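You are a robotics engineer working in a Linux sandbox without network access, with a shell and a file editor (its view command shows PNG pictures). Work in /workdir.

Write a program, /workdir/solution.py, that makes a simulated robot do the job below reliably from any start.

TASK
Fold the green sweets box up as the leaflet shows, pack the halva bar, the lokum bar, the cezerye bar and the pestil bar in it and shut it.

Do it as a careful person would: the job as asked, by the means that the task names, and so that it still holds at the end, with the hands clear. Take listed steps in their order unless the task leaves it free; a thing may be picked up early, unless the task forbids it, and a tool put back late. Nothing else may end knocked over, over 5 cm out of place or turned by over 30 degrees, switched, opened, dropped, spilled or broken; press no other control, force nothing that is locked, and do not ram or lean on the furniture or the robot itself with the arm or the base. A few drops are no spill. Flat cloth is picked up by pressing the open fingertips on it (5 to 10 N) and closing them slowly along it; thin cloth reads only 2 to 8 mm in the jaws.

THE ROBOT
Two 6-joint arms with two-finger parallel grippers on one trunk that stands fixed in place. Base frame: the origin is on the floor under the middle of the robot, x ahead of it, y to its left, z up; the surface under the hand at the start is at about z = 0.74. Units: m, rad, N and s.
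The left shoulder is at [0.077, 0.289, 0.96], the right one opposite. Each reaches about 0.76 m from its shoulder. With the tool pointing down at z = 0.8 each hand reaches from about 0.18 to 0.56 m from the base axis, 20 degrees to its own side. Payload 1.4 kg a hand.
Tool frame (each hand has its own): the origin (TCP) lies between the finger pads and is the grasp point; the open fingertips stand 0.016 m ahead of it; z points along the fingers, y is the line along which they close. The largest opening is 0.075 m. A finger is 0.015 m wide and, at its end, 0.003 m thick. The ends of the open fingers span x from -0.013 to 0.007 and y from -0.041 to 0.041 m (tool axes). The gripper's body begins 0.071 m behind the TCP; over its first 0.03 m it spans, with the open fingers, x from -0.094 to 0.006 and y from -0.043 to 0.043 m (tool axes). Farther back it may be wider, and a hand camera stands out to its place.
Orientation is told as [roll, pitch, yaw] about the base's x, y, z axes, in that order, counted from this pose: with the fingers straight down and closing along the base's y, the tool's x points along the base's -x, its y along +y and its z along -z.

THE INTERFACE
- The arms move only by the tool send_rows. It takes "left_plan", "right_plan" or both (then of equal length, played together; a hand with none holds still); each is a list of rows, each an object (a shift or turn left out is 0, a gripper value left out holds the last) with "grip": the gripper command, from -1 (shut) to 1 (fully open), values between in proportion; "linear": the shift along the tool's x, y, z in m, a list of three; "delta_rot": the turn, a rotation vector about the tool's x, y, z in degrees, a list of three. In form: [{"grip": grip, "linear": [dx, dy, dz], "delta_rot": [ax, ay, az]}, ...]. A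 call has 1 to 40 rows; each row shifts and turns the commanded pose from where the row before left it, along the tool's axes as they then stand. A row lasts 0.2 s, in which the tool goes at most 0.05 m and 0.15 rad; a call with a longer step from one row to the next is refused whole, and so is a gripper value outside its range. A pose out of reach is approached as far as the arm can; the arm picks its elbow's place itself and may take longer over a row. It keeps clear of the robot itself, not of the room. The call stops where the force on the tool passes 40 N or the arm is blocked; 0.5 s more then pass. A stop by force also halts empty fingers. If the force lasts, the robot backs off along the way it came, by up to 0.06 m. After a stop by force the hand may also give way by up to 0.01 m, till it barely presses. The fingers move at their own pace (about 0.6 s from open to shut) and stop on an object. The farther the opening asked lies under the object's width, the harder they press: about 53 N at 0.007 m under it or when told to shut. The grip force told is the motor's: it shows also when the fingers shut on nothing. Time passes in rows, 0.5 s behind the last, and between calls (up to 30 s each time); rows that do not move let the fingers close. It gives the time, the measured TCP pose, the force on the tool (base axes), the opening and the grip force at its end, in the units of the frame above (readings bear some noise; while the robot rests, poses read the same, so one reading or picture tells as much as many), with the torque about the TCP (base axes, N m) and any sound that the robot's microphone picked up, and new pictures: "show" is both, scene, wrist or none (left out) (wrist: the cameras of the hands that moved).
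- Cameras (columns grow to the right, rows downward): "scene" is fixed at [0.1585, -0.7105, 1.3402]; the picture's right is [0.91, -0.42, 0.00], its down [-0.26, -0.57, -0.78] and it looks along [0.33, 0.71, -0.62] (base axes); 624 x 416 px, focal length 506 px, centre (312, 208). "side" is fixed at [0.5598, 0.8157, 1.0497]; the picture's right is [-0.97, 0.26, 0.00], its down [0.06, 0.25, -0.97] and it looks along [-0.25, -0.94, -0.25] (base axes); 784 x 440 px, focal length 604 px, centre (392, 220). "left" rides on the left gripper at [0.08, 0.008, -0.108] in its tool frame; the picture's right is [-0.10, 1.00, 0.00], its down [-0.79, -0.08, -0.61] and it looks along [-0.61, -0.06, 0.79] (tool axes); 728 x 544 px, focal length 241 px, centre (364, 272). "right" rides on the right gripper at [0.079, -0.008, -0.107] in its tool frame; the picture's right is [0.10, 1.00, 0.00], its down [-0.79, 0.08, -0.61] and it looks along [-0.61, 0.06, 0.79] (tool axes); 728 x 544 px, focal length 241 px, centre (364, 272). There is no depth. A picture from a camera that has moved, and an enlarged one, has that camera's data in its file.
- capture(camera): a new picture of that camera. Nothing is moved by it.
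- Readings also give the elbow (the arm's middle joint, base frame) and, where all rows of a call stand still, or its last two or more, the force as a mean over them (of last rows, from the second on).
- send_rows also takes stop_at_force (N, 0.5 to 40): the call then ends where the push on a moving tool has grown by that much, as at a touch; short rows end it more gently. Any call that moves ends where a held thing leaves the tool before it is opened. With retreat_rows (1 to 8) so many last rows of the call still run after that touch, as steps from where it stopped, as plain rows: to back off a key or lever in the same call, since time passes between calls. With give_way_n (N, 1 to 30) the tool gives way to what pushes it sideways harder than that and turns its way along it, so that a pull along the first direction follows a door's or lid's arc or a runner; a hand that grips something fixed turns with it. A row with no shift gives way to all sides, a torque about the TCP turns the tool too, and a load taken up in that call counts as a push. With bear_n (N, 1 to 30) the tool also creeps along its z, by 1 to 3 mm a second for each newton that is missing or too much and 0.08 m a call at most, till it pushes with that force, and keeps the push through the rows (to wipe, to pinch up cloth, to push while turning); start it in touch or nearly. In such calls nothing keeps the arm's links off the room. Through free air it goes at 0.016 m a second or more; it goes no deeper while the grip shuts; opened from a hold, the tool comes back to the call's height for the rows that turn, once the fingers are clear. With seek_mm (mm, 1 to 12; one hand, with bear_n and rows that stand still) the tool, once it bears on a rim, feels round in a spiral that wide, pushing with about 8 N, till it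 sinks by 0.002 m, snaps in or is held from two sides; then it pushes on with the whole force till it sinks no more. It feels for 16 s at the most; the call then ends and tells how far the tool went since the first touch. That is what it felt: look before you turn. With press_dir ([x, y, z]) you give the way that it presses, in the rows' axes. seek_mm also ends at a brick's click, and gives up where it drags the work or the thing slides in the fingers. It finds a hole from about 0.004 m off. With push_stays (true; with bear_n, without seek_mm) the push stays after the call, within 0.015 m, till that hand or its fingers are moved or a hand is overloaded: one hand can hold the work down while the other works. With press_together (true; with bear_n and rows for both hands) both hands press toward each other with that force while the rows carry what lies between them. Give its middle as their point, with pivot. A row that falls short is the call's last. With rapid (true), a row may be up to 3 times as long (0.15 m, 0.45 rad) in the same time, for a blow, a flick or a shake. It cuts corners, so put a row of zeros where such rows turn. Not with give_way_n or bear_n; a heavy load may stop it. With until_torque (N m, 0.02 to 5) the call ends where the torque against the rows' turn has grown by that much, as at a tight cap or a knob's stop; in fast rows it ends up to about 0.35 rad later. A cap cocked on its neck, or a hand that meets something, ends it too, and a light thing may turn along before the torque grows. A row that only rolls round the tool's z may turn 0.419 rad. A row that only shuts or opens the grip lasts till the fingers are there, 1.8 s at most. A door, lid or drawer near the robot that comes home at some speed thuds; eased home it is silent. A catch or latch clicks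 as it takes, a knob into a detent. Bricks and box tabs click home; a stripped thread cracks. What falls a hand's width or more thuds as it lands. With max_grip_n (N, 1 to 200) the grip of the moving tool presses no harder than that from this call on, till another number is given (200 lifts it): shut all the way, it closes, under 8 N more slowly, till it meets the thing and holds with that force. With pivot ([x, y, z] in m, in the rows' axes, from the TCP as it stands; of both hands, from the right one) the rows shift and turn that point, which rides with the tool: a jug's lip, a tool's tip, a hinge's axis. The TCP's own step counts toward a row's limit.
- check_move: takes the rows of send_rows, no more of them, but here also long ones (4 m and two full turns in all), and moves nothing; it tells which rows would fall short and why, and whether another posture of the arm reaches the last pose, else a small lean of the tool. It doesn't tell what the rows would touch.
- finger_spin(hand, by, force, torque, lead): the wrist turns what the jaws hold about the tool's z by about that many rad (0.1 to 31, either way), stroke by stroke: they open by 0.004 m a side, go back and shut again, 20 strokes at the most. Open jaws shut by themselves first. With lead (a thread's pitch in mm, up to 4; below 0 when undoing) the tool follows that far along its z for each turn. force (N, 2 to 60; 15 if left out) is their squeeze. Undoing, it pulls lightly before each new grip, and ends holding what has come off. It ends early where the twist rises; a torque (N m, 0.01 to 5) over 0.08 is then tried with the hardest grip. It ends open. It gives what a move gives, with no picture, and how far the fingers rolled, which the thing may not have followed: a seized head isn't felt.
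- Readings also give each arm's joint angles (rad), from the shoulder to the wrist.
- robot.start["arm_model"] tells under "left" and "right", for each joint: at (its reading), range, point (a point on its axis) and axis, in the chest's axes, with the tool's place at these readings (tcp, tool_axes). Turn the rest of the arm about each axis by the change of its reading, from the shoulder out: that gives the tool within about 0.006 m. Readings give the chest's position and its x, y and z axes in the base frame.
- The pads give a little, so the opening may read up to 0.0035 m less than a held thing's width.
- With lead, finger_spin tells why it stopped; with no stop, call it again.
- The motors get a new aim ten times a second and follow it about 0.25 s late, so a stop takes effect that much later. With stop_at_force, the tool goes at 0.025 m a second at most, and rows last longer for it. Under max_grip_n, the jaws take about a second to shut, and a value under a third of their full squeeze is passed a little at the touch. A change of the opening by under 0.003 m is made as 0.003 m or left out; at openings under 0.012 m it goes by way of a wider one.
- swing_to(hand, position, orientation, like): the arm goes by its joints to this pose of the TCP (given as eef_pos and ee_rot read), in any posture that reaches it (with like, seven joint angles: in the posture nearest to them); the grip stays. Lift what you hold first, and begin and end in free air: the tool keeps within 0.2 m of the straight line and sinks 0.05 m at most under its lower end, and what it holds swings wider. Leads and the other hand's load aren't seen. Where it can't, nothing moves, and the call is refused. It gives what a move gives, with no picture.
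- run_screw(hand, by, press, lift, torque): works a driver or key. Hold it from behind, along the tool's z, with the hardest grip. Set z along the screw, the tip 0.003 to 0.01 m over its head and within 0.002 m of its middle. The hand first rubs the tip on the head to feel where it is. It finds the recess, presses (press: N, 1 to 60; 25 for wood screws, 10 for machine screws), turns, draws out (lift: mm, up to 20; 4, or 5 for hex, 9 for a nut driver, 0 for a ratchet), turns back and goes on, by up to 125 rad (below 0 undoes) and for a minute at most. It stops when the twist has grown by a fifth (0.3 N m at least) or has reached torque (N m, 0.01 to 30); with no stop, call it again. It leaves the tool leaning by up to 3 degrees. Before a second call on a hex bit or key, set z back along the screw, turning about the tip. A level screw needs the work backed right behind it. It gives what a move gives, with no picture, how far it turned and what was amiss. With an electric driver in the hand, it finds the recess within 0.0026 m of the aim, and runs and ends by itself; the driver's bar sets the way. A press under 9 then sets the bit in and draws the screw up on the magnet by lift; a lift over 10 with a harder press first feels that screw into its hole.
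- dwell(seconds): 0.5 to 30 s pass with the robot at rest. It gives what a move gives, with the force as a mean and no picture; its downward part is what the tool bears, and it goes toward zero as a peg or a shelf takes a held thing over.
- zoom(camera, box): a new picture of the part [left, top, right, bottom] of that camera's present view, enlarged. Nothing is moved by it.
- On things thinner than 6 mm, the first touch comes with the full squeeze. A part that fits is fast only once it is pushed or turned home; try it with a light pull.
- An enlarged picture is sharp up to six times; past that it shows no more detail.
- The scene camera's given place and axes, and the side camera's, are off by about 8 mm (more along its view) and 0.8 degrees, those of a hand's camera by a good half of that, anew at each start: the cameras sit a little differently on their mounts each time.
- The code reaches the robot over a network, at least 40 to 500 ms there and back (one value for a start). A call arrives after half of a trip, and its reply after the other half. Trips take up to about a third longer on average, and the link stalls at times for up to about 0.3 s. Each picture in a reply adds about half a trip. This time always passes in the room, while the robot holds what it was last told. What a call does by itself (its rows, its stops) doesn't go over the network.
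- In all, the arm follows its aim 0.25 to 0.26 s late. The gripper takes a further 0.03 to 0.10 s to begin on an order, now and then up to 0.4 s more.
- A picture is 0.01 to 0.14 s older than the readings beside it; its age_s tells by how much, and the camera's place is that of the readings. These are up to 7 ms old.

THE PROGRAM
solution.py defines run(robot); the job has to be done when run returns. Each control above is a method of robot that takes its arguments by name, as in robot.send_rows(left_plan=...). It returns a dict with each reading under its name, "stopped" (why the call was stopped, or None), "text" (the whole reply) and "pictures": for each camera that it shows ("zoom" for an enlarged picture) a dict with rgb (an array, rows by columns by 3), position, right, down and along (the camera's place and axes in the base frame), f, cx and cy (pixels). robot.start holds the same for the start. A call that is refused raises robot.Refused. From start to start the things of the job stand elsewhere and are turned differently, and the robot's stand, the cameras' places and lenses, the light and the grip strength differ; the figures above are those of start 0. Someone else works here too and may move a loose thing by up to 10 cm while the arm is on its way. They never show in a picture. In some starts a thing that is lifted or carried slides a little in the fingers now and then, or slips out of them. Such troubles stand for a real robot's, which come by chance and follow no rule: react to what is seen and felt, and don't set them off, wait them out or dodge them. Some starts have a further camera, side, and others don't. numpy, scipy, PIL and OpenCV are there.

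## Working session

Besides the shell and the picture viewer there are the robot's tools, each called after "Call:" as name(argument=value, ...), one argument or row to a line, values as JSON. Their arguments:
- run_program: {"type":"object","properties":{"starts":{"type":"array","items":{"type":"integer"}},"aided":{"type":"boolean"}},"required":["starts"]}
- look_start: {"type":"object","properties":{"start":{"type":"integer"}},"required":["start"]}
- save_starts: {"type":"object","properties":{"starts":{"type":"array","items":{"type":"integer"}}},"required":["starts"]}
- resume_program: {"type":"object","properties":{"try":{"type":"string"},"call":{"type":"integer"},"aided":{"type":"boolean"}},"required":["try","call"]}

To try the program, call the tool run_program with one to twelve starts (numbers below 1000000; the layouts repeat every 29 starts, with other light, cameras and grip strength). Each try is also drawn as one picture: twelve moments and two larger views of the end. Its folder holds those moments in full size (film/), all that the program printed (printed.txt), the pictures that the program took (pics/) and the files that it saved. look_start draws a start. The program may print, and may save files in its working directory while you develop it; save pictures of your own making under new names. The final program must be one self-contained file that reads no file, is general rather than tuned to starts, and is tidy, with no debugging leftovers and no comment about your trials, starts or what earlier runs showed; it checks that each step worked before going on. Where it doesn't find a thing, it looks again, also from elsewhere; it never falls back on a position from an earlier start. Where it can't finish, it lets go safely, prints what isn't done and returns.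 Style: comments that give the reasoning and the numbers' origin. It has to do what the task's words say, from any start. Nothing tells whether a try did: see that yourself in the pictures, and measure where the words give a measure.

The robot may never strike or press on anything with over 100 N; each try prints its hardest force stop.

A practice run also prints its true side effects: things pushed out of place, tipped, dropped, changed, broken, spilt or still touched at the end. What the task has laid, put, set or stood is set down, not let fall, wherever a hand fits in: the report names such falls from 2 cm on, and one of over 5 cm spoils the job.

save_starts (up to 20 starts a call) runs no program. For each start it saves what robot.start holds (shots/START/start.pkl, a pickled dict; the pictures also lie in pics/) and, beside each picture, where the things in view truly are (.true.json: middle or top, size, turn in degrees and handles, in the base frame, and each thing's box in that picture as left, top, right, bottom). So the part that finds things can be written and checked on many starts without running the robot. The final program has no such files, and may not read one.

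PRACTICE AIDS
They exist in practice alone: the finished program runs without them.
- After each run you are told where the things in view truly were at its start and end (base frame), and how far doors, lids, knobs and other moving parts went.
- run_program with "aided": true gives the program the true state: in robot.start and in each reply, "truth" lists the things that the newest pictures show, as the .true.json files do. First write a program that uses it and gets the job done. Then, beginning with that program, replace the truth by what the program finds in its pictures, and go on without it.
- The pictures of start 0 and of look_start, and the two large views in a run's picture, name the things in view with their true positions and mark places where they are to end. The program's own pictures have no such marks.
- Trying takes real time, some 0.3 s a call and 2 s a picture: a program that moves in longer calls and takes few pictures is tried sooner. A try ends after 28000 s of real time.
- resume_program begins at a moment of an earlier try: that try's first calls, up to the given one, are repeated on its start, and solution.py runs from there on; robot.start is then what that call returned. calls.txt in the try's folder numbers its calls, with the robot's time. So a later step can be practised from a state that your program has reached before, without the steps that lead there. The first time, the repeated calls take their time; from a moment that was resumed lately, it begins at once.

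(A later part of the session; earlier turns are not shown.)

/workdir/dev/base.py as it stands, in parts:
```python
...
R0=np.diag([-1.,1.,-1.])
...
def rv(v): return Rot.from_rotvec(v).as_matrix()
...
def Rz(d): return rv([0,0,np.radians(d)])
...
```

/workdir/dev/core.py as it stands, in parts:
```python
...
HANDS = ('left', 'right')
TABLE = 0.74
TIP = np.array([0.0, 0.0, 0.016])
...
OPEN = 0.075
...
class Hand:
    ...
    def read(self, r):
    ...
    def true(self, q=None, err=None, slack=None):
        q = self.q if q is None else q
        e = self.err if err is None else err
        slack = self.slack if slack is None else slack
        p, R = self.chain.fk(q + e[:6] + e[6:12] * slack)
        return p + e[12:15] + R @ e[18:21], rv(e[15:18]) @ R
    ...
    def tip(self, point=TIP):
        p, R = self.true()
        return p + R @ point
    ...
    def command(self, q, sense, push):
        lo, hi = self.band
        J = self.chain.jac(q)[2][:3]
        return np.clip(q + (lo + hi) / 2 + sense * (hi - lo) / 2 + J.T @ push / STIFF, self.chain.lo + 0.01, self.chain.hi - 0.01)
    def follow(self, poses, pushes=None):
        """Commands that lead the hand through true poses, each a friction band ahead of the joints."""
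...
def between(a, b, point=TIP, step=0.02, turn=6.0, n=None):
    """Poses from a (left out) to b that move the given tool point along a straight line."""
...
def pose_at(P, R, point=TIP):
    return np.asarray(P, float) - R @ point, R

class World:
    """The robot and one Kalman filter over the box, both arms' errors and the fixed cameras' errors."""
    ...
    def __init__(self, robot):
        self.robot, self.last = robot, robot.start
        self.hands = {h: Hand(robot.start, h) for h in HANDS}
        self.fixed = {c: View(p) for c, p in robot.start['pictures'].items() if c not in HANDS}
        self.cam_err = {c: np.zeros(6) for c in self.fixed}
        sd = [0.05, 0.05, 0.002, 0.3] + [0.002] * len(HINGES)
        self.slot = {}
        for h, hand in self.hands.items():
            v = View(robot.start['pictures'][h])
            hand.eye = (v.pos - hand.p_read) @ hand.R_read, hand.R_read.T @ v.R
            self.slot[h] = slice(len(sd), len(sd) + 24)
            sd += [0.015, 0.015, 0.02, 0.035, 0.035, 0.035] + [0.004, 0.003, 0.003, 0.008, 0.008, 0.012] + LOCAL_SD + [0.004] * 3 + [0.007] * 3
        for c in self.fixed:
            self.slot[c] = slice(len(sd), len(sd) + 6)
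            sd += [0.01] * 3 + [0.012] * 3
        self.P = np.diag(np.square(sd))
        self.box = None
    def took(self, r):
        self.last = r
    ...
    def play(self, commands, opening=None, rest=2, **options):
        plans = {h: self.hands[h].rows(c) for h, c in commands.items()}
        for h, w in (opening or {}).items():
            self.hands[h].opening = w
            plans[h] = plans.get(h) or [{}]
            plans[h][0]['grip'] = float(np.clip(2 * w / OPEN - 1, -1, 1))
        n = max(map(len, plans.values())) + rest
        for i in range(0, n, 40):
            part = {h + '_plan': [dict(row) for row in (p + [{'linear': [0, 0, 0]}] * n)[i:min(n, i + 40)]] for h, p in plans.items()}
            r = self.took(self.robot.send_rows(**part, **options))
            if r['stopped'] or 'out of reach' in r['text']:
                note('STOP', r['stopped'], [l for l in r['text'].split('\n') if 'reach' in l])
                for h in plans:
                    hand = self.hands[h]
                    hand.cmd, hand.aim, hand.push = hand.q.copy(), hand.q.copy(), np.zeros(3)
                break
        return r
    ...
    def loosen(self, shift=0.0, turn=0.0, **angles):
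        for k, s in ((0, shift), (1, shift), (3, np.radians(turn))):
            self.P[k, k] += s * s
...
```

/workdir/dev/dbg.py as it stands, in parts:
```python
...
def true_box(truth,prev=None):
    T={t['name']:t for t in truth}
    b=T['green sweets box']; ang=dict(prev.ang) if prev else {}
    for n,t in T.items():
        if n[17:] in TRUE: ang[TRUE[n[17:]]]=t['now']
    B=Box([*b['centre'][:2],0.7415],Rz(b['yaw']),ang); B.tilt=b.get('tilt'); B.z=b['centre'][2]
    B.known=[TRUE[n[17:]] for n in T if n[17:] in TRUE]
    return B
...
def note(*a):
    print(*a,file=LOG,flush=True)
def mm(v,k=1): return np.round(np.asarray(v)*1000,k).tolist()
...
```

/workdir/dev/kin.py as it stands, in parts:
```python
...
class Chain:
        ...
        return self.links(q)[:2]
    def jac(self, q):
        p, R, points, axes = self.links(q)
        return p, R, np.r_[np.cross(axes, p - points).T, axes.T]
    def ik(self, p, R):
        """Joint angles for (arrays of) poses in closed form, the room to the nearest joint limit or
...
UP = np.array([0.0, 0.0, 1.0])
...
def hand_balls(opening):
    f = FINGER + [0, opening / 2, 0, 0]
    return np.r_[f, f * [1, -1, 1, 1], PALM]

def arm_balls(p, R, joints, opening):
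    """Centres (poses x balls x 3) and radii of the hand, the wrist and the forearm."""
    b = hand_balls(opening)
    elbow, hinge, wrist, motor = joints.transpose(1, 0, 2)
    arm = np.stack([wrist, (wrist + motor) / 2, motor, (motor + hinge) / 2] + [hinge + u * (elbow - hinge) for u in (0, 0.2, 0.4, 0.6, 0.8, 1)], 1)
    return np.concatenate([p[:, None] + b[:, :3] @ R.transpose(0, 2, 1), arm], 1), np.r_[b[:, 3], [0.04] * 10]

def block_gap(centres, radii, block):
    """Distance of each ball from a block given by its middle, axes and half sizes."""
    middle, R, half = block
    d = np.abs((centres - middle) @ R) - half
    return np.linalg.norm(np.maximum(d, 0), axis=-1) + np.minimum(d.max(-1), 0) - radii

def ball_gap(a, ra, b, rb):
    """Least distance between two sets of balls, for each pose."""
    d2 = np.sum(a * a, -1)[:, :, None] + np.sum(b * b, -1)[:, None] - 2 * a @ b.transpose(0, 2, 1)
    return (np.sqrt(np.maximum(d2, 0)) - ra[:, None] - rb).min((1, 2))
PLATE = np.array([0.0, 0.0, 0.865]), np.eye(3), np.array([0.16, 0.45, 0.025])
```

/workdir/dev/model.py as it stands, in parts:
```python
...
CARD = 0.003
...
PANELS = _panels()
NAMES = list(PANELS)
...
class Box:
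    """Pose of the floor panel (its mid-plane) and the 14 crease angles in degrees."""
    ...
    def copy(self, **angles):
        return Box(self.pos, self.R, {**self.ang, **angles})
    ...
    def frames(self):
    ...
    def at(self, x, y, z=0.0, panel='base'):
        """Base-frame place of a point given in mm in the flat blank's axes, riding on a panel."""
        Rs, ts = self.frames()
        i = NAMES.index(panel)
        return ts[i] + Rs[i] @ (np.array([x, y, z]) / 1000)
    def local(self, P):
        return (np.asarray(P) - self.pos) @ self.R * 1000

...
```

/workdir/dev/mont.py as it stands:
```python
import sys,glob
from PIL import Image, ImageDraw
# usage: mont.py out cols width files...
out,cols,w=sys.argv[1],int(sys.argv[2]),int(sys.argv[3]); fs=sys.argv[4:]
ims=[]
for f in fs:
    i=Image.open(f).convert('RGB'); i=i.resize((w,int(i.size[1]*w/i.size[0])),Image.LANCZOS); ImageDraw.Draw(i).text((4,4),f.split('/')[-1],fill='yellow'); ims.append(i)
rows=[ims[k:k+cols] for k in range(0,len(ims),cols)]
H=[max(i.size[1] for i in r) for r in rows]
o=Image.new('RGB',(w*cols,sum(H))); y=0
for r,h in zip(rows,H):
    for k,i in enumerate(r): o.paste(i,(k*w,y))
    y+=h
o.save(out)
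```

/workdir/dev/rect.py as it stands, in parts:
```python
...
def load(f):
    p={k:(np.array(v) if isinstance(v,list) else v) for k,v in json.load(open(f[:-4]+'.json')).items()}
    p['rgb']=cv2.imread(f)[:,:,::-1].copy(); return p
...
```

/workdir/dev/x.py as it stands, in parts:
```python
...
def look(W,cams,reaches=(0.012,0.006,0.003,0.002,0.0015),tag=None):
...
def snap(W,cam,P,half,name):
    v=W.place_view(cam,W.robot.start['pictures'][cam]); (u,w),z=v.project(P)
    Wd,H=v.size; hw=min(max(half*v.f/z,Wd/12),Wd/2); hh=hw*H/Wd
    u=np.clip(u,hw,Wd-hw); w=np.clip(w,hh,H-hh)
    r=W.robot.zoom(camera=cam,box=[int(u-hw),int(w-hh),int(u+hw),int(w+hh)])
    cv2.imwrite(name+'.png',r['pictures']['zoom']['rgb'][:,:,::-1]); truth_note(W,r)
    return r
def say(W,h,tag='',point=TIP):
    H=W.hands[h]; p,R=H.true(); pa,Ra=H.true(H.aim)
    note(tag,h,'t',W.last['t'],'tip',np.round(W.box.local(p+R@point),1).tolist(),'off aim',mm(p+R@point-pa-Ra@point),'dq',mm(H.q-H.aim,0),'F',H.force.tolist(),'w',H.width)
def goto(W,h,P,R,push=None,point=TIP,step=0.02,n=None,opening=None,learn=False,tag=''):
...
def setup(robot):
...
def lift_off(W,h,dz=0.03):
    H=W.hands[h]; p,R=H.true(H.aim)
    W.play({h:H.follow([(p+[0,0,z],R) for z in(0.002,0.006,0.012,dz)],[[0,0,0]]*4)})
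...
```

```bash
cd /workdir; python3 - <<'EOF'
s=open('dev/kin.py').read()
s=s.replace("""    def jac(self, q):""","""    def poses(self, qs):
        R, t = np.tile(np.eye(3), (len(qs), 1, 1)), np.zeros((len(qs), 3))
        for p, a, d in zip(self.point, self.axis, (qs - self.q0).T):
            Q = rv(d[:, None] * a)
            R, t = R @ Q, t + (R @ (p - Q @ p)[..., None])[..., 0]
        return R @ self.tcp + t, R @ self.R
    def jac(self, q):""")
s=s.replace("PLATE = np.array([0.0, 0.0, 0.865]), np.eye(3), np.array([0.16, 0.45, 0.025])","""def block(middle, half, R=np.eye(3)):
    return np.array(middle, float), R, np.array(half, float)
TRUNK = [block((0, 0, 0.865), (0.155, 0.45, 0.025)), block((0, 0, 1.2), (0.04, 0.04, 0.35))]
MOUNTS = [block((0.07, y, 0.94), (0.06, 0.06, 0.07)) for y in (-0.3, 0.3)]
ARM_BALLS = 10""")
open('dev/kin.py','w').write(s)
s=open('dev/core.py').read()
s=s.replace("""            self.hands[h].opening = w
            plans[h] = plans.get(h) or [{}]
            plans[h][0]['grip'] = float(np.clip(2 * w / OPEN - 1, -1, 1))
""","""            w = np.atleast_1d(w)
            self.hands[h].opening = w[-1]
            plans[h] = plans.get(h) or [{} for _ in w]
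            for i, width in enumerate(w):
                plans[h][i * len(plans[h]) // len(w)]['grip'] = float(np.clip(2 * width / OPEN - 1, -1, 1))
""")
s=s.replace("        self.box = None\n","        self.box, self.things = None, {}\n")
open('dev/core.py','w').write(s)
EOF
cat > dev/plan.py <<'EOF'
# ---------------------------------------------------------------- choosing poses and ways
def other(h):
    return HANDS[h == 'left']

def panel_blocks(box, skip=()):
    """A thin block for each panel that stands off the table."""
    out = []
    for name, R, t in zip(NAMES, *box.frames()):
        ring = PANELS[name]['outline']
        lo, hi = ring.min(0), ring.max(0)
        if name not in skip and (ring @ R[2, :2] + t[2]).max() > box.pos[2] + 0.003:
            out.append((t + R[:, :2] @ (lo + hi) / 2, R, np.r_[(hi - lo) / 2, CARD / 2]))
    return out

def shape_of(W, h, poses=None, opening=None):
    """The balls of an arm at the given poses, or as it stands."""
    hand = W.hands[h]
    p, R = map(np.array, zip(*(poses or [hand.true()])))
    return arm_balls(p, R, hand.chain.ik(p, R)[2], hand.width if opening is None else opening)

def ease(W, h, p, R, opening, blocks=None, mate=None, tips=0.0, floor=-1.0):
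    """How well each pose suits, from 1 down: under 0 it is out of reach or touches something.
    The last `tips` metres of the fingers may touch the box; poses under `floor` aren't worked out further."""
    _, room, joints = W.hands[h].chain.ik(p, R)
    score = np.minimum((room - 0.03) / 0.2, 1)
    k = np.flatnonzero(score > floor)
    if len(k) == 0:
        return score
    c, r = arm_balls(p[k], R[k], joints[k], opening)
    depth = np.r_[TIP[2] - hand_balls(opening)[:, 2], [1] * ARM_BALLS]
    # The margin wanted grows from the fingertips, whose place is known best, to the body of the hand.
    margin = np.clip(0.002 + 0.12 * depth, 0, 0.012)
    free = depth >= tips
    gap = np.where(free & (depth > 0.012), c[..., 2] - r - TABLE - CARD, 1)
    for b in TRUNK + list(W.things.values()):
        gap = np.minimum(gap, block_gap(c, r, b) - 0.003)
    for b in MOUNTS:
        gap[:, :-ARM_BALLS] = np.minimum(gap, block_gap(c, r, b))[:, :-ARM_BALLS]
    for b in panel_blocks(W.box) if blocks is None else blocks:
        gap = np.minimum(gap, np.where(free, block_gap(c, r, b), 1))
    score[k] = np.minimum(score[k], (gap / margin).min(1))
    mc, mr = shape_of(W, other(h)) if mate is None else mate
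    for one in mc:
        near = score[k] > floor
        if near.any():
            score[k[near]] = np.minimum(score[k[near]], (ball_gap(c[near], r, one[None], mr) - 0.002) / 0.016)
    return score

def dense(qs, step=0.035):
    out = [qs[0][None]]
    for a, b in zip(qs, qs[1:]):
        n = int(np.max(np.abs(b - a) * [1, 1, 1, 0.7, 0.6, 0.35]) / step) + 1
        out.append(a + (b - a) * np.arange(1, n + 1)[:, None] / n)
    return np.concatenate(out)

def find_way(W, h, goal, opening):
    """Joint waypoints from where the hand is to a pose: straight, over the top, or by a random detour."""
    hand = W.hands[h]
    chain, start = hand.chain, hand.true(hand.aim)
    a, b = chain.ik(*start)[0], chain.ik(*goal)[0]
    def worth(way):
        qs = dense(way)
        s = np.minimum(*(ease(W, h, *chain.poses(qs), w) for w in (opening, hand.width))) if abs(opening - hand.width) > 0.005 else ease(W, h, *chain.poses(qs), opening)
        # Near its two ends the way need not be better than they are.
        u = np.arange(len(s))
        want = np.minimum(0.9, np.minimum(s[0] - 0.15 + 0.1 * u, s[-1] - 0.15 + 0.1 * u[::-1]))
        return (s - want).min()
    def lifted(pose, by):
        q, room, _ = chain.ik(pose[0] + by, pose[1])
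        return [q] if room > 0 else []
    def ways():
        yield [a, b]
        for dz in (0.03, 0.06, 0.1):
            yield [a, *lifted(start, dz * UP), *lifted(goal, dz * UP), b]
            yield [a, *lifted(start, -dz * start[1][:, 2]), *lifted(goal, -dz * goal[1][:, 2]), b]
        rng = np.random.default_rng(0)
        for _ in range(60):
            via = (a + b) / 2 + rng.normal(0, 1, 6) * [0.3, 0.25, 0.25, 0.2, 0.2, 0.4] + [-0.2, -0.25, 0, 0, 0, 0]
            ends = [lifted(pose, rng.uniform(0.02, 0.09) * (UP - rng.uniform(0, 1.5) * pose[1][:, 2]) / 1.5) for pose in (start, goal)]
            yield [a, *ends[0], np.clip(via, chain.lo + 0.3, chain.hi - 0.3), *ends[1], b]
    best = -np.inf, None
    for way in ways():
        best = max(best, (worth(way), way), key=lambda t: t[0])
        if best[0] >= 0:
            break
    if best[0] < 0:
        note('tight way', h, round(best[0], 2))
    return best[1]

def travel(W, h, goal, opening):
    hand = W.hands[h]
    qs = dense(find_way(W, h, goal, opening), 0.085)[1:]
    before = hand.q.copy()
    W.play({h: hand.follow(list(zip(*hand.chain.poses(qs))), np.zeros((len(qs), 3)))}, {h: opening}, rest=3)
    # A free move shows how far each joint trails its command.
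    if not W.last['stopped']:
        for j in np.flatnonzero((np.abs(hand.q - before) > 0.03) & (np.abs(hand.sense) == 1)):
            k = int(hand.sense[j] > 0)
            hand.band[k, j] += 0.3 * np.clip(hand.cmd[j] - hand.q[j] - hand.band[k, j], -0.02, 0.02)

def leaning(lean, toward, spin):
    """Tool axes with the hand leaning by `lean` toward the bearing `toward`, camera first at bearing `spin` (degrees)."""
    lean, toward, spin = np.broadcast_arrays(*map(np.radians, (lean, toward, spin)))
    axis = np.stack([-np.sin(toward), np.cos(toward), 0 * toward], -1)
    return rv(axis * lean[..., None]) @ rv((spin - np.pi)[..., None] * UP) @ R0

def grid(*ranges):
    return [g.ravel() for g in np.meshgrid(*ranges, indexing='ij')]

def lowest_corner(R, opening=0.0):
    """The point of the fingertips that meets a level surface first."""
    down = -R[..., 2, :]
    return np.stack([0.0005 + 0.0055 * np.clip(down[..., 0] * 10, -1, 1), (opening / 2 + 0.0023) * np.clip(down[..., 1] * 10, -1, 1), 0 * down[..., 0] + TIP[2]], -1)

def park(W, h):
    s = 1 if h == 'left' else -1
    travel(W, h, (np.array([0.30, s * 0.33, 0.93]), leaning(15, 180 - s * 20, 180 - s * 20)), W.hands[h].opening)

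def choose_press(W, h, places, mate=None, blocks=None):
    """The best pose of the shut fingers on one of these places (listed best first)."""
    i, lean, toward, spin = grid(np.arange(len(places)), (10, 25, 38, 50), np.arange(0, 360, 30), np.arange(0, 360, 20))
    R = leaning(lean, toward, spin)
    p = np.array(places)[i] - (R @ lowest_corner(R)[..., None])[..., 0]
    s = ease(W, h, p, R, 0.0, blocks, mate, tips=0.012, floor=0.0)
    k = np.argmax(s - 0.004 * lean - 0.08 * i)
    return (p[k], R[k]), s[k]
EOF
cat > dev/mk.sh <<'EOF'
#!/bin/bash
cd /workdir; cat dev/base.py dev/model.py dev/kin.py dev/core.py dev/plan.py dev/dbg.py dev/x.py "$@" > /workdir/solution.py
EOF
cat >> dev/x.py <<'EOF'
def press(W,h,pose,F,side=np.zeros(3)):
    H=W.hands[h]; p,R=pose
    travel(W,h,(p+0.015*UP,R),0.0)
    poses=between(H.true(H.aim),pose,step=0.005)+[pose]*2
    k=np.clip(np.arange(len(poses))-len(poses)+4,0,3)/3
    W.play({h:H.follow(poses,k[:,None]*(side-F*UP))},rest=2); say(W,h,'press'); W.loosen(0.002,1)
def angles(W,cam='scene'):
    T=true_box(W.robot.capture(camera=cam)['truth']); return {k:round(T.ang[k],1) for k in T.known if abs(T.ang[k])>0.5},T.tilt
EOF
cat > dev/e11.py <<'EOF'
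def run(robot):
    W=setup(robot); B=lambda: W.box
    W.things['leaflet']=block((0.78,-0.15,0.87),(0.1,0.25,0.13))
    h='right'; H=W.hands[h]; n=0
    def pose(y,z,phi,w=0.04):
        R=B().R@leaning(phi,-90,180)
        s=np.sign(R[:,1]@B().R[:,1]); c=np.array([0.0005,-s*w/2,0.016])
        return pose_at(B().at(0,y,z+2.3*np.sin(np.radians(phi))),R,c),c
    mate=shape_of(W,h,[pose(-160,0,15)[0],pose(-140,20,15)[0],pose(-160,0,45)[0]],0.04)
    travel(W,h,pose(-170,30,15)[0],0.04)
    ph,s=choose_press(W,'left',[B().at(0,-30,1.5),B().at(0,-10,1.5)],mate); note('hold',s)
    travel(W,'left',(ph[0]+0.04*UP,ph[1]),0); look(W,['left'])
    press(W,'left',ph,15)
    for phi in (15,25,35,48):
        travel(W,h,pose(-170,30,phi)[0],0.04); W.loosen(0.003,1); look(W,[h])
        ey=B().R[:,1]
        def to(y,z,push,**kw):
            (p,R),c=pose(y,z,phi); goto(W,h,p,R,point=np.zeros(3),push=push,**kw)
            r=snap(W,'scene',B().at(0,-155,8),0.035,f's{phi}_{len(shots)}'); shots.append(0); T=true_box(r['truth'])
            note('T',phi,np.round(B().local(H.tip(c)),1),np.round(H.force@B().R,1),{k:round(T.ang[k],1) for k in T.known if abs(T.ang[k])>0.5},mm(T.pos[:2],0))
        shots=[]
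        to(-168,-1.5,-3*UP,step=0.008)
        to(-160,-1.5,-3*UP+4*ey,n=3)
        to(-160,-1.5,-3*UP+9*ey,n=3)
        to(-159,5,5*ey,n=3)
        to(-156,12,4*ey,n=3)
        to(-175,15,[0,0,0],n=3)
EOF
dev/mk.sh dev/e11.py
```

```text
(no output)
```

Call:
run_program(
  starts=[6],
  aided=true,
)

```text
start 6: the program ran to its end; ended at 83 s after 63 calls; force stops 0; side effects: gb box is still touched; picture: runs/019_start6/film.png
truly, at the start (base frame, m): green sweets box middle [0.464, -0.066, 0.741], turned -7.0 degrees; halva bar middle [0.325, 0.258, 0.749], turned 101.0 degrees; green sweets box inside top [0.465, -0.064, 0.743], turned -7.0 degrees; lokum bar middle [0.646, 0.208, 0.749], turned 42.0 degrees; cezerye bar middle [0.475, -0.354, 0.749], turned 151.0 degrees; pestil bar middle [0.342, -0.355, 0.749], turned -141.0 degrees; green sweets box left back ear middle [0.357, 0.036, 0.741], turned to 0.0 degrees (shut 90.0, open 0.0); green sweets box left front ear middle [0.336, -0.143, 0.741], turned to -0.0 degrees (shut 90.0, open 0.0); green sweets box left lid wing middle [0.377, 0.122, 0.741], turned to 0.0 degrees (shut 90.0, open 0.0); green sweets box inner wall middle [0.448, -0.205, 0.741], turned to 0.0 degrees (shut 90.0, open 0.0); green sweets box left side middle [0.346, -0.052, 0.741], turned to 0.0 degrees (shut 90.0, open 0.0); green sweets box wall top middle [0.451, -0.18, 0.741], turned to -0.0 degrees (shut 90.0, open 0.0); green sweets box front wall middle [0.454, -0.155, 0.741], turned to -0.0 degrees (shut 90.0, open 0.0); green sweets box back wall middle [0.475, 0.023, 0.741], turned to -0.0 degrees (shut 90.0, open 0.0); green sweets box lid middle [0.485, 0.106, 0.741], turned to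 -0.0 degrees (shut 90.0, open 0.0); green sweets box lid flap middle [0.494, 0.185, 0.741], turned to 0.0 degrees (shut 90.0, open 0.0)
truly, at the end (base frame, m): green sweets box middle [0.465, -0.065, 0.741], turned -7.0 degrees; halva bar middle [0.325, 0.258, 0.749], turned 101.0 degrees; green sweets box inside top [0.465, -0.064, 0.743], turned -7.0 degrees; lokum bar middle [0.646, 0.208, 0.749], turned 42.0 degrees; cezerye bar middle [0.475, -0.354, 0.749], turned 151.0 degrees; pestil bar middle [0.342, -0.355, 0.749], turned -141.0 degrees; green sweets box inner wall middle [0.448, -0.205, 0.742], turned to 1.0 degrees (shut 90.0, open 0.0); green sweets box wall top middle [0.451, -0.18, 0.742], turned to 0.9 degrees (shut 90.0, open 0.0); green sweets box front wall middle [0.454, -0.154, 0.742], turned to 0.1 degrees (shut 90.0, open 0.0); green sweets box right side middle [0.583, -0.079, 0.742], turned to 0.0 degrees (shut 90.0, open 0.0); green sweets box back wall middle [0.476, 0.023, 0.742], turned to 0.0 degrees (shut 90.0, open 0.0); green sweets box right front ear middle [0.572, -0.17, 0.742], turned to 0.0 degrees (shut 90.0, open 0.0); green sweets box left side middle [0.347, -0.051, 0.742], turned to 0.0 degrees (shut 90.0, open 0.0); green sweets box right back ear middle [0.594, 0.009, 0.742], turned to 0.0 degrees (shut 90.0, open 0.0); green sweets box left front ear middle [0.336, -0.142, 0.742], turned to 0.0 degrees (shut 90.0, open 0.0); green sweets box left back ear middle [0.357, 0.037, 0.742], turned to 0.0 degrees (shut 90.0, open 0.0)
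truly, parts that move: green sweets box left back ear turns from 90 (shut) to 0 (open) degrees: 0 at the start, 0 to 0 on the way, 0 at the end; green sweets box left front ear turns from 90 (shut) to 0 (open) degrees: -0 at the start, -0 to -0 on the way, 0 at the end; green sweets box left lid wing turns from 90 (shut) to 0 (open) degrees: 0 at the start, 0 to 0 on the way, 0 at the end; green sweets box inner wall turns from 90 (shut) to 0 (open) degrees: 0 at the start, 0 to 3.6 on the way, 1 at the end; green sweets box left side turns from 90 (shut) to 0 (open) degrees: 0 at the start, 0 to 0 on the way, 0 at the end; green sweets box wall top turns from 90 (shut) to 0 (open) degrees: -0 at the start, -0 to 4.4 on the way, 0.9 at the end; green sweets box front wall turns from 90 (shut) to 0 (open) degrees: -0 at the start, -0 to 9 on the way, 0.1 at the end; green sweets box back wall turns from 90 (shut) to 0 (open) degrees: -0 at the start, -0 to -0 on the way, 0 at the end
```

```bash
cd /workdir; R=$(ls -d runs/* | tail -1); grep -E '^(T|hold|tight|press|STOP|out)' $R/log.txt | cut -c1-170;  python3 dev/mont.py /tmp/m.png 5 260 $R/s??_[0-4].png
```

```text
hold 1.0
press left t 13.9 tip [-4.3, -36.8, 6.8] off aim [-2.0, -1.3, 2.8] dq [3.0, -3.0, -8.0, 16.0, -2.0, -2.0] F [-1.3, 0.1, 20.3] w 0.0
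T 15 [  -3.6 -170.5   -0.4] [-0.2 -1.2  7.4] {} [465.0, -66.0]
T 15 [   0.1 -157.3   -0.1] [-6.5 -5.5  4.6] {} [465.0, -66.0]
T 15 [  -0.3 -155.     0.2] [ -4.9 -10.3   6.2] {} [465.0, -66.0]
T 15 [   0.4 -156.1    3.2] [-0.1 -5.4 -3.5] {'front': 1.0} [465.0, -66.0]
T 15 [   0.8 -155.9   10.6] [ 1.2 -5.4 -3.8] {'inner': 1.4, 'top': 1.8, 'front': 3.9} [465.0, -66.0]
T 15 [  -2.1 -174.5   12.7] [ 6.9  2.6 -1.8] {'inner': 1.4, 'top': 1.3, 'front': 0.7} [465.0, -66.0]
T 25 [  -3.6 -170.8   -0.4] [-1.  -1.4  8.6] {'inner': 1.4, 'top': 1.3, 'front': 0.6} [465.0, -66.0]
T 25 [   0.4 -160.8    0.3] [-5.7 -4.   5.7] {'inner': 1.4, 'top': 1.3, 'front': 0.6} [465.0, -66.0]
T 25 [   0.7 -156.6    0.6] [-5.  -9.   5.1] {'inner': 1.3, 'top': 1.3, 'front': 0.6} [465.0, -66.0]
T 25 [   1.6 -157.1    5.8] [ 0.6 -4.6 -4.1] {'inner': 1.3, 'top': 1.3, 'front': 3.2} [465.0, -66.0]
T 25 [   1.4 -157.     9.9] [ 0.9 -5.  -2.7] {'inner': 1.9, 'top': 2.4, 'front': 4.9} [465.0, -66.0]
T 25 [  -0.7 -176.2   13.9] [ 7.1  0.4 -3.4] {'inner': 1.3, 'top': 1.1} [465.0, -66.0]
T 35 [  -4.  -170.4    0.1] [ 0.3 -2.3  6.8] {'inner': 1.3, 'top': 1.1} [465.0, -66.0]
T 35 [  -3.  -166.     0.7] [ 4.3 -7.8  7.1] {'inner': 1.3, 'top': 1.1} [465.0, -66.0]
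T 35 [  -1.5 -151.     1.1] [ 0.1 -6.2  4.3] {'inner': 1.7, 'top': 2.2, 'front': 4.8} [465.0, -65.0]
T 35 [  -2.1 -151.5    2.7] [ 0.6 -1.8 -4. ] {'inner': 1.8, 'top': 2.4, 'front': 5.2} [465.0, -65.0]
T 35 [  -1.4 -149.8   11. ] [ 0.3 -2.4 -3.7] {'inner': 3.6, 'top': 4.4, 'front': 8.6} [465.0, -65.0]
T 35 [   0.1 -173.5   16.3] [-0.5  1.6 -2.9] {'inner': 1.1, 'top': 1.0} [465.0, -65.0]
T 48 [  -2.8 -170.5    0.9] [ 0.1 -3.4  8.4] {'inner': 1.0, 'top': 1.0} [465.0, -65.0]
T 48 [   0.8 -160.2    1.7] [ 4.7 -5.  -0.4] {'inner': 1.0, 'top': 1.0} [465.0, -65.0]
T 48 [  -1.6 -147.9    3. ] [ 1.2 -3.9 -1.1] {'inner': 2.1, 'top': 2.7, 'front': 5.7} [465.0, -65.0]
T 48 [  -4.2 -146.2    5.3] [ 5.7 -0.7 -4.6] {'inner': 2.6, 'top': 3.3, 'front': 7.0} [465.0, -65.0]
T 48 [  -4.9 -145.8   10.4] [ 5.9 -1.7 -5.3] {'inner': 3.4, 'top': 4.2, 'front': 9.0} [465.0, -65.0]
T 48 [   0.9 -172.3   15.7] [-3.9  1.4  0.9] {'inner': 1.0, 'top': 0.9} [465.0, -65.0]
```

View /tmp/m.png

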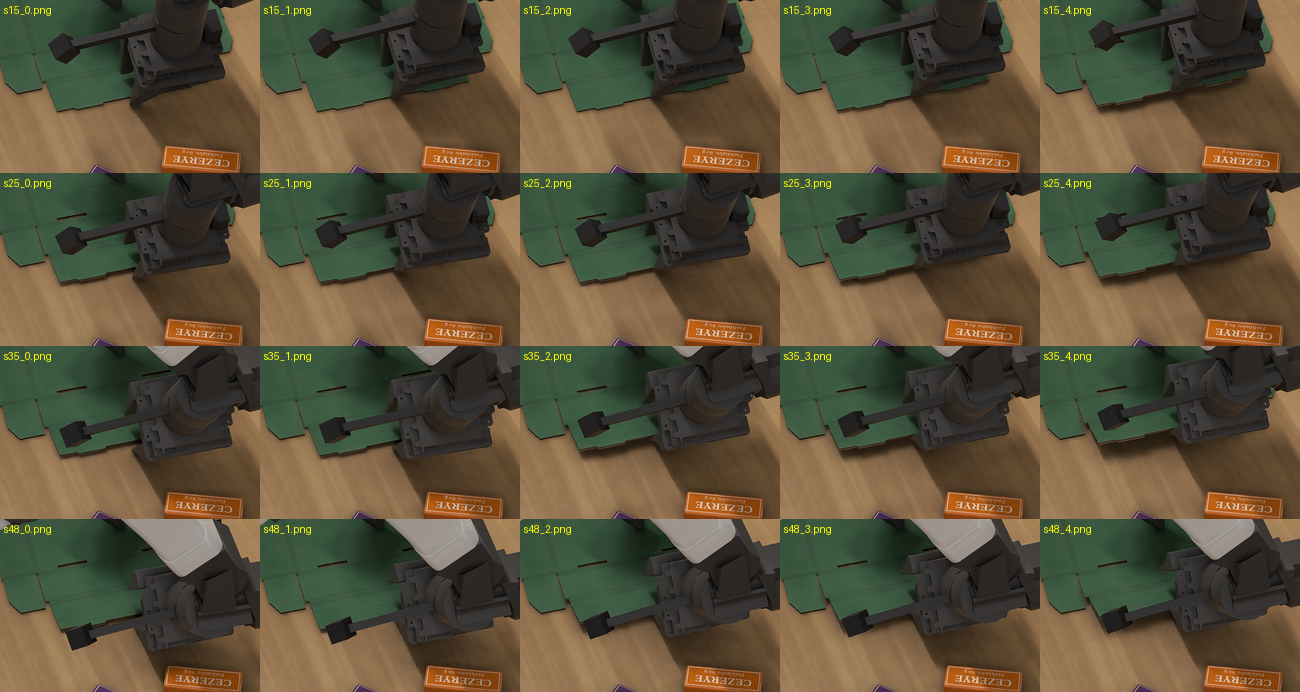

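```bash
cd /workdir; cat > dev/off.py <<'EOF'
import os,sys,pickle
os.makedirs('/tmp/off',exist_ok=True); _cwd=os.getcwd(); os.chdir('/tmp/off')
exec(''.join(open('/workdir/dev/'+f).read() for f in('base.py','model.py','kin.py','core.py','plan.py','dbg.py','x.py')))
os.chdir(_cwd)
class Fake:
    def __init__(s,n): s.start=pickle.load(open(f'/workdir/shots/{n}/start.pkl','rb'))
EOF
cat > dev/t9.py <<'EOF'
exec(open('/workdir/dev/off.py').read())
W=World(Fake(0)); far=(np.zeros((0,1,3)),np.zeros(1))
E={'side+':((141.5,0),0,45),'side-':((-141.5,0),180,45),'front':((0,-160),-90,25),'flap':((0,271),90,55),'wing+':((129,185),0,15),'wing-':((-129,185),180,15)}
def wedge(name,h):
    (x,y),out,span=E[name]
    u,ramp,side,flip=grid((-1,0,1),(38,),np.arange(-40,41,10),(90,-90))
    R=W.box.R@Rz(out)@rv(np.radians(ramp)[:,None]*[0,1,0])@rv(np.radians(side)[:,None]*[1,0,0])@rv(np.radians(flip)[:,None]*UP)@R0
    o=W.box.R@Rz(out)[:,0]; t=np.cross(UP,o)
    s=np.sign(R[:,:,1]@o); c=np.stack([0*s,s*0.02,0*s+0.016],-1)
    P=W.box.at(x,y,0)+u[:,None]*t*span/1000
    sc=np.ones(len(u))
    for d in (0.01*o,-0.055*o+0.03*UP):
        sc=np.minimum(sc,ease(W,h,P+d-(R@c[...,None])[...,0],R,0.04,[],far,tips=0.012))
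    return sc.max()
for x in (0.32,0.36,0.40,0.44):
  print('x',x)
  for yaw in (-90,-60,-45,-30,-15,0,30,45,60,90):
    row=[]
    for y in (-0.12,-0.04,0.04):
        W.box=Box((x,y,0.7415),Rz(yaw)); r=''
        for n in E:
            s=[wedge(n,h) for h in HANDS]; k=int(np.argmax(s)); r+='LR'[k] if s[k]>0.8 else 'lr'[k] if s[k]>0.3 else '.'
        row.append(r)
    print('  ',yaw,*row)
EOF
python3 dev/t9.py | paste - - - - - - - - - - - | tr -s ' \t' ' '
```

```text
x 0.32 -90 RL..RL RL..RL RL..RL -60 RL..RL Rl..RL Rl..rL -45 R..LrL R..LrL R..L.L -30 R..L.L R..L.L R..L.L -15 ..RL.. r.RL.. r.RL.. 0 ..RL.. ..RL.. ..RL.. 30 L.R.L. L.R.L. L.R.L. 45 L.R.L. L.R.L. L.R.L. 60 Lrr.l. LrR.l. LrR.l. 90 LR.... LR.... LR....
x 0.36 -90 RL..RL RL..RL RL..RL -60 RL..rL RL..rL RL..rL -45 RL.l.L RL.l.L R.rl.L -30 r.RL.L r.RL.L r.RL.L -15 ..RL.. ..RL.. ..RL.. 0 ..RL.. ..RL.. ..RL.. 30 l.R.L. l.R.L. l.R.L. 45 L.R.L. L.R.L. LRR.L. 60 LRr.L. LRr.L. LRr.L. 90 LR.... LR.... LR....
x 0.4 -90 RL..RL RL..RL RL..RL -60 RL...L RL...L RLr..L -45 RLR..L RLR..L RLR..L -30 .LRL.L rLRL.L .lRL.L -15 ..RL.L ..RL.R ..RL.L 0 ..RL.. ..RL.. ..RL.. 30 .rRLL. .rRLL. lRRLL. 45 LRr.L. LRR.L. LLR.L. 60 LR..L. LR..L. LR..L. 90 LR.... LR.... LR....
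x 0.44 -90 RL..Rl RL..RL RL..RL -60 RLR..L RLL..L RLL..L -45 rLR..L rLR..L rLL..L -30 .LRL.L .LRL.L .LRl.L -15 .LRL.L .LRL.L .RRL.L 0 ..RL.L ..RL.L ..RL.L 30 .RRLL. .LRLl. .LRLl. 45 lR.lL. lRr.L. lLr.L. 60 LR..L. LR..L. LR..L. 90 LR..LR LR..LR LR..LR
```

```bash
cd /workdir; cat > dev/e11.py <<'EOF'
def run(robot):
    W=setup(robot); B=lambda: W.box
    W.things['leaflet']=block((0.78,-0.15,0.87),(0.1,0.25,0.13))
    w=0.04
    tests=[('left','side-',(-141.5,10),180,0,36,(-30,0)),('left','wing-',(-129,185),180,-30,45,(-10,165)),
           ('left','flap',(0,271),90,0,36,(0,170)),('left','wing+',(120,216.5),69,21,45,(30,150)),
           ('right','fear-',(-115,-120.6),-90,0,50,(-60,0)),('right','fear+',(115,-120.6),-90,0,42,(50,0))]
    for h,name,(x,y),out,off,phi,hp in tests:
        H=W.hands[h]; g=other(h); park(W,g); park(W,h)
        def pose(d,z,flip):
            R=B().R@leaning(phi,out+off,out+off+flip); o=B().R@Rz(out)[:,0]; l=B().R@Rz(out+off)[:,0]
            c=np.array([0.0005-0.0055*np.clip(R[:,0]@o*5,-1,1),np.sign(R[:,1]@l)*w/2,0.016])
            return pose_at(B().at(x,y,z+2.3*np.sin(np.radians(phi)))+o*d/1000,R,c),c
        sc={f:ease(W,h,*map(np.array,zip(pose(10,0,f)[0],pose(-10,10,f)[0])),w,tips=0.02).min() for f in(90,-90)}
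        f=max(sc,key=sc.get); note('TEST',name,'ease',round(sc[f],2))
        if sc[f]<0: continue
        mate=shape_of(W,h,[pose(10,0,f)[0],pose(-15,15,f)[0]],w)
        ph,s=choose_press(W,g,[B().at(*hp,1.5),B().at(hp[0]/2,hp[1]*0.8,1.5),B().at(0,hp[1]*0.6,1.5)],mate); note('hold',round(s,2))
        if s<0: continue
        travel(W,g,(ph[0]+0.04*UP,ph[1]),0); W.loosen(0.003,1); look(W,[g]); press(W,g,ph,15)
        travel(W,h,pose(10,25,f)[0],w); W.loosen(0.003,1); look(W,[h])
        o=B().R@Rz(out)[:,0]
        def to(d,z,push,**kw):
            (p,R),c=pose(d,z,f); goto(W,h,p,R,point=np.zeros(3),push=push,**kw)
            r=robot.zoom(camera=h,box=[244,170,484,350]); cv2.imwrite(f's_{name}_{len(shots)}.png',r['pictures']['zoom']['rgb'][:,:,::-1]); shots.append(0); T=true_box(r['truth'])
            note('T in',round((B().at(x,y)-H.tip(c))@o*1000,1),'z',round(B().local(H.tip(c))[2],1),'F',round(H.force@o,1),H.force[2],{k:round(T.ang[k],1) for k in T.known if abs(T.ang[k])>0.5},mm(T.pos[:2],0))
        shots=[]
        to(8,-1.5,-3*UP,step=0.008)
        to(0,-1.5,-3*UP-4*o,n=3)
        to(0,-1.5,-3*UP-8*o,n=3)
        to(-3,-1.5,-3*UP-12*o,n=3)
        to(-3,7,-4*o,n=3)
        to(15,10,[0,0,0],n=3)
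        lift_off(W,g); lift_off(W,h)
EOF
dev/mk.sh dev/e11.py
```

```text
(no output)
```

Call:
run_program(
  starts=[6],
  aided=true,
)

```text
start 6: the program ran to its end; ended at 168 s after 94 calls; force stops 1, the hardest at 45 N; side effects: none; picture: runs/020_start6/film.png
truly, at the start (base frame, m): green sweets box middle [0.464, -0.066, 0.741], turned -7.0 degrees; halva bar middle [0.325, 0.258, 0.749], turned 101.0 degrees; green sweets box inside top [0.465, -0.064, 0.743], turned -7.0 degrees; lokum bar middle [0.646, 0.208, 0.749], turned 42.0 degrees; cezerye bar middle [0.475, -0.354, 0.749], turned 151.0 degrees; pestil bar middle [0.342, -0.355, 0.749], turned -141.0 degrees; green sweets box left back ear middle [0.357, 0.036, 0.741], turned to 0.0 degrees (shut 90.0, open 0.0); green sweets box left front ear middle [0.336, -0.143, 0.741], turned to -0.0 degrees (shut 90.0, open 0.0); green sweets box left lid wing middle [0.377, 0.122, 0.741], turned to 0.0 degrees (shut 90.0, open 0.0); green sweets box inner wall middle [0.448, -0.205, 0.741], turned to 0.0 degrees (shut 90.0, open 0.0); green sweets box left side middle [0.346, -0.052, 0.741], turned to 0.0 degrees (shut 90.0, open 0.0); green sweets box wall top middle [0.451, -0.18, 0.741], turned to -0.0 degrees (shut 90.0, open 0.0); green sweets box front wall middle [0.454, -0.155, 0.741], turned to -0.0 degrees (shut 90.0, open 0.0); green sweets box back wall middle [0.475, 0.023, 0.741], turned to -0.0 degrees (shut 90.0, open 0.0); green sweets box lid middle [0.485, 0.106, 0.741], turned to -0.0 degrees (shut 90.0, open 0.0); green sweets box lid flap middle [0.494, 0.185, 0.741], turned to 0.0 degrees (shut 90.0, open 0.0)
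truly, at the end (base frame, m): green sweets box middle [0.481, -0.06, 0.742], turned -7.0 degrees; halva bar middle [0.325, 0.258, 0.749], turned 101.0 degrees; green sweets box inside top [0.482, -0.059, 0.743], turned -7.0 degrees; lokum bar middle [0.651, 0.216, 0.749], turned 43.0 degrees; cezerye bar middle [0.475, -0.354, 0.749], turned 151.0 degrees; pestil bar middle [0.342, -0.355, 0.749], turned -141.0 degrees; green sweets box left front ear middle [0.352, -0.137, 0.742], turned to -0.0 degrees (shut 90.0, open 0.0); green sweets box inner wall middle [0.464, -0.2, 0.742], turned to 0.0 degrees (shut 90.0, open 0.0); green sweets box left lid wing middle [0.395, 0.128, 0.742], turned to 0.1 degrees (shut 90.0, open 0.0); green sweets box wall top middle [0.467, -0.175, 0.742], turned to 0.0 degrees (shut 90.0, open 0.0); green sweets box front wall middle [0.47, -0.149, 0.742], turned to 0.0 degrees (shut 90.0, open 0.0); green sweets box lid flap middle [0.512, 0.191, 0.742], turned to 0.0 degrees (shut 90.0, open 0.0); green sweets box left side middle [0.363, -0.046, 0.742], turned to 0.0 degrees (shut 90.0, open 0.0); green sweets box left back ear middle [0.374, 0.042, 0.742], turned to 0.0 degrees (shut 90.0, open 0.0); green sweets box lid middle [0.503, 0.112, 0.741], turned to 0.0 degrees (shut 90.0, open 0.0); green sweets box right front ear middle [0.588, -0.166, 0.742], turned to 0.0 degrees (shut 90.0, open 0.0)
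truly, parts that move: green sweets box left back ear turns from 90 (shut) to 0 (open) degrees: 0 at the start, 0 to 0 on the way, 0 at the end; green sweets box left front ear turns from 90 (shut) to 0 (open) degrees: -0 at the start, -0 to -0 on the way, -0 at the end; green sweets box left lid wing turns from 90 (shut) to 0 (open) degrees: 0 at the start, 0 to 0.2 on the way, 0.1 at the end; green sweets box inner wall turns from 90 (shut) to 0 (open) degrees: 0 at the start, 0 to 0 on the way, 0 at the end; green sweets box left side turns from 90 (shut) to 0 (open) degrees: 0 at the start, 0 to 0 on the way, 0 at the end; green sweets box wall top turns from 90 (shut) to 0 (open) degrees: -0 at the start, -0 to -0 on the way, 0 at the end; green sweets box front wall turns from 90 (shut) to 0 (open) degrees: -0 at the start, -0 to -0 on the way, 0 at the end; green sweets box back wall turns from 90 (shut) to 0 (open) degrees: -0 at the start, -0.1 to -0 on the way, -0 at the end
```

```bash
cd /workdir; R=$(ls -d runs/* | tail -1); grep -E '^(T|hold|tight|STOP|out)' $R/log.txt | cut -c1-170
```

```text
TEST side- ease 1.0
hold 1.0
STOP None ['left hand out of reach, approached as far as the arm can: row 18 (row 18: the arm would meet the other arm; short by 0.026 m and 0.122 rad)']
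STOP None ['left hand out of reach, approached as far as the arm can: row 1 (row 1: the arm would meet the other arm; short by 0.016 m and 0.052 rad)']
T in 13.3 z 189.4 F 2.0 -2.0 {} [464.0, -66.0]
STOP None ['left hand out of reach, approached as far as the arm can: row 1 (row 1: the arm would meet the other arm; short by 0.037 m and 0.07 rad)']
T in 13.3 z 189.5 F 2.3 -0.2 {} [464.0, -66.0]
STOP None ['left hand out of reach, approached as far as the arm can: row 1 (row 1: the arm would meet the other arm; short by 0.035 m and 0.07 rad)']
T in 13.3 z 189.5 F 1.3 -0.8 {} [464.0, -66.0]
STOP None ['left hand out of reach, approached as far as the arm can: row 1 (row 1: the arm would meet the other arm; short by 0.034 m and 0.07 rad)']
T in 13.3 z 189.6 F 0.8 -0.3 {} [464.0, -66.0]
STOP None ['left hand out of reach, approached as far as the arm can: row 1 (row 1: the arm would meet the other arm; short by 0.034 m and 0.07 rad)']
T in 13.3 z 189.6 F 1.0 -0.5 {} [464.0, -66.0]
STOP None ['left hand out of reach, approached as far as the arm can: row 1 (row 1: the arm would meet the other arm; short by 0.036 m and 0.07 rad)']
T in 13.3 z 189.6 F 0.4 -0.9 {} [464.0, -66.0]
STOP None ['right hand out of reach, approached as far as the arm can: row 1 (row 1: the arm would meet the other arm; short by 0.036 m and 0.052 rad)']
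STOP None ['left hand out of reach, approached as far as the arm can: row 4 (row 4: the arm would meet the other arm; short by 0.014 m and 0.0 rad)']
TEST wing- ease 1.0
hold 1.0
T in 20.3 z 18.3 F 4.8 11.3 {} [471.0, -43.0]
T in 38.8 z 19.8 F 4.2 4.6 {} [471.0, -43.0]
STOP None ['left hand out of reach, approached as far as the arm can: row 1 (row 1: the arm would meet the other arm; short by 0.008 m and 0.035 rad)']
T in 40.2 z 19.8 F 3.5 5.2 {} [471.0, -43.0]
T in 61.2 z 23.6 F -2.8 -4.9 {} [471.0, -43.0]
T in 37.2 z 20.8 F -3.0 -3.9 {} [471.0, -43.0]
T in 10.0 z 19.8 F -3.2 -3.2 {} [471.0, -43.0]
TEST flap ease 1.0
hold 1.0
T in -20.7 z 6.4 F 2.9 9.9 {} [485.0, -25.0]
T in -3.9 z 8.4 F 3.5 4.2 {} [485.0, -25.0]
T in 12.7 z 8.7 F 6.6 5.9 {} [485.0, -25.0]
T in 15.1 z 9.3 F 9.6 3.8 {} [485.0, -25.0]
T in 13.6 z 14.3 F 0.2 -1.0 {} [485.0, -25.0]
T in -26.5 z 13.6 F -3.6 1.4 {} [485.0, -25.0]
TEST wing+ ease -5.37
TEST fear- ease 1.0
hold 1.0
STOP stopped in row 10 (right hand): the force on the tool passed its limit at 45 N (the readings are from after the stop); the commanded pose is now the measured one []
T in -19.5 z 1.1 F 3.9 6.4 {} [481.0, -62.0]
T in -2.9 z 1.9 F 2.9 1.5 {} [481.0, -62.0]
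T in 6.7 z 6.2 F 0.9 1.5 {} [481.0, -60.0]
T in 18.6 z 10.9 F 0.8 0.2 {} [481.0, -60.0]
T in 14.9 z 15.2 F -0.8 -4.1 {} [481.0, -60.0]
T in -16.8 z 16.8 F -1.8 -4.6 {} [481.0, -60.0]
TEST fear+ ease -2.96
```

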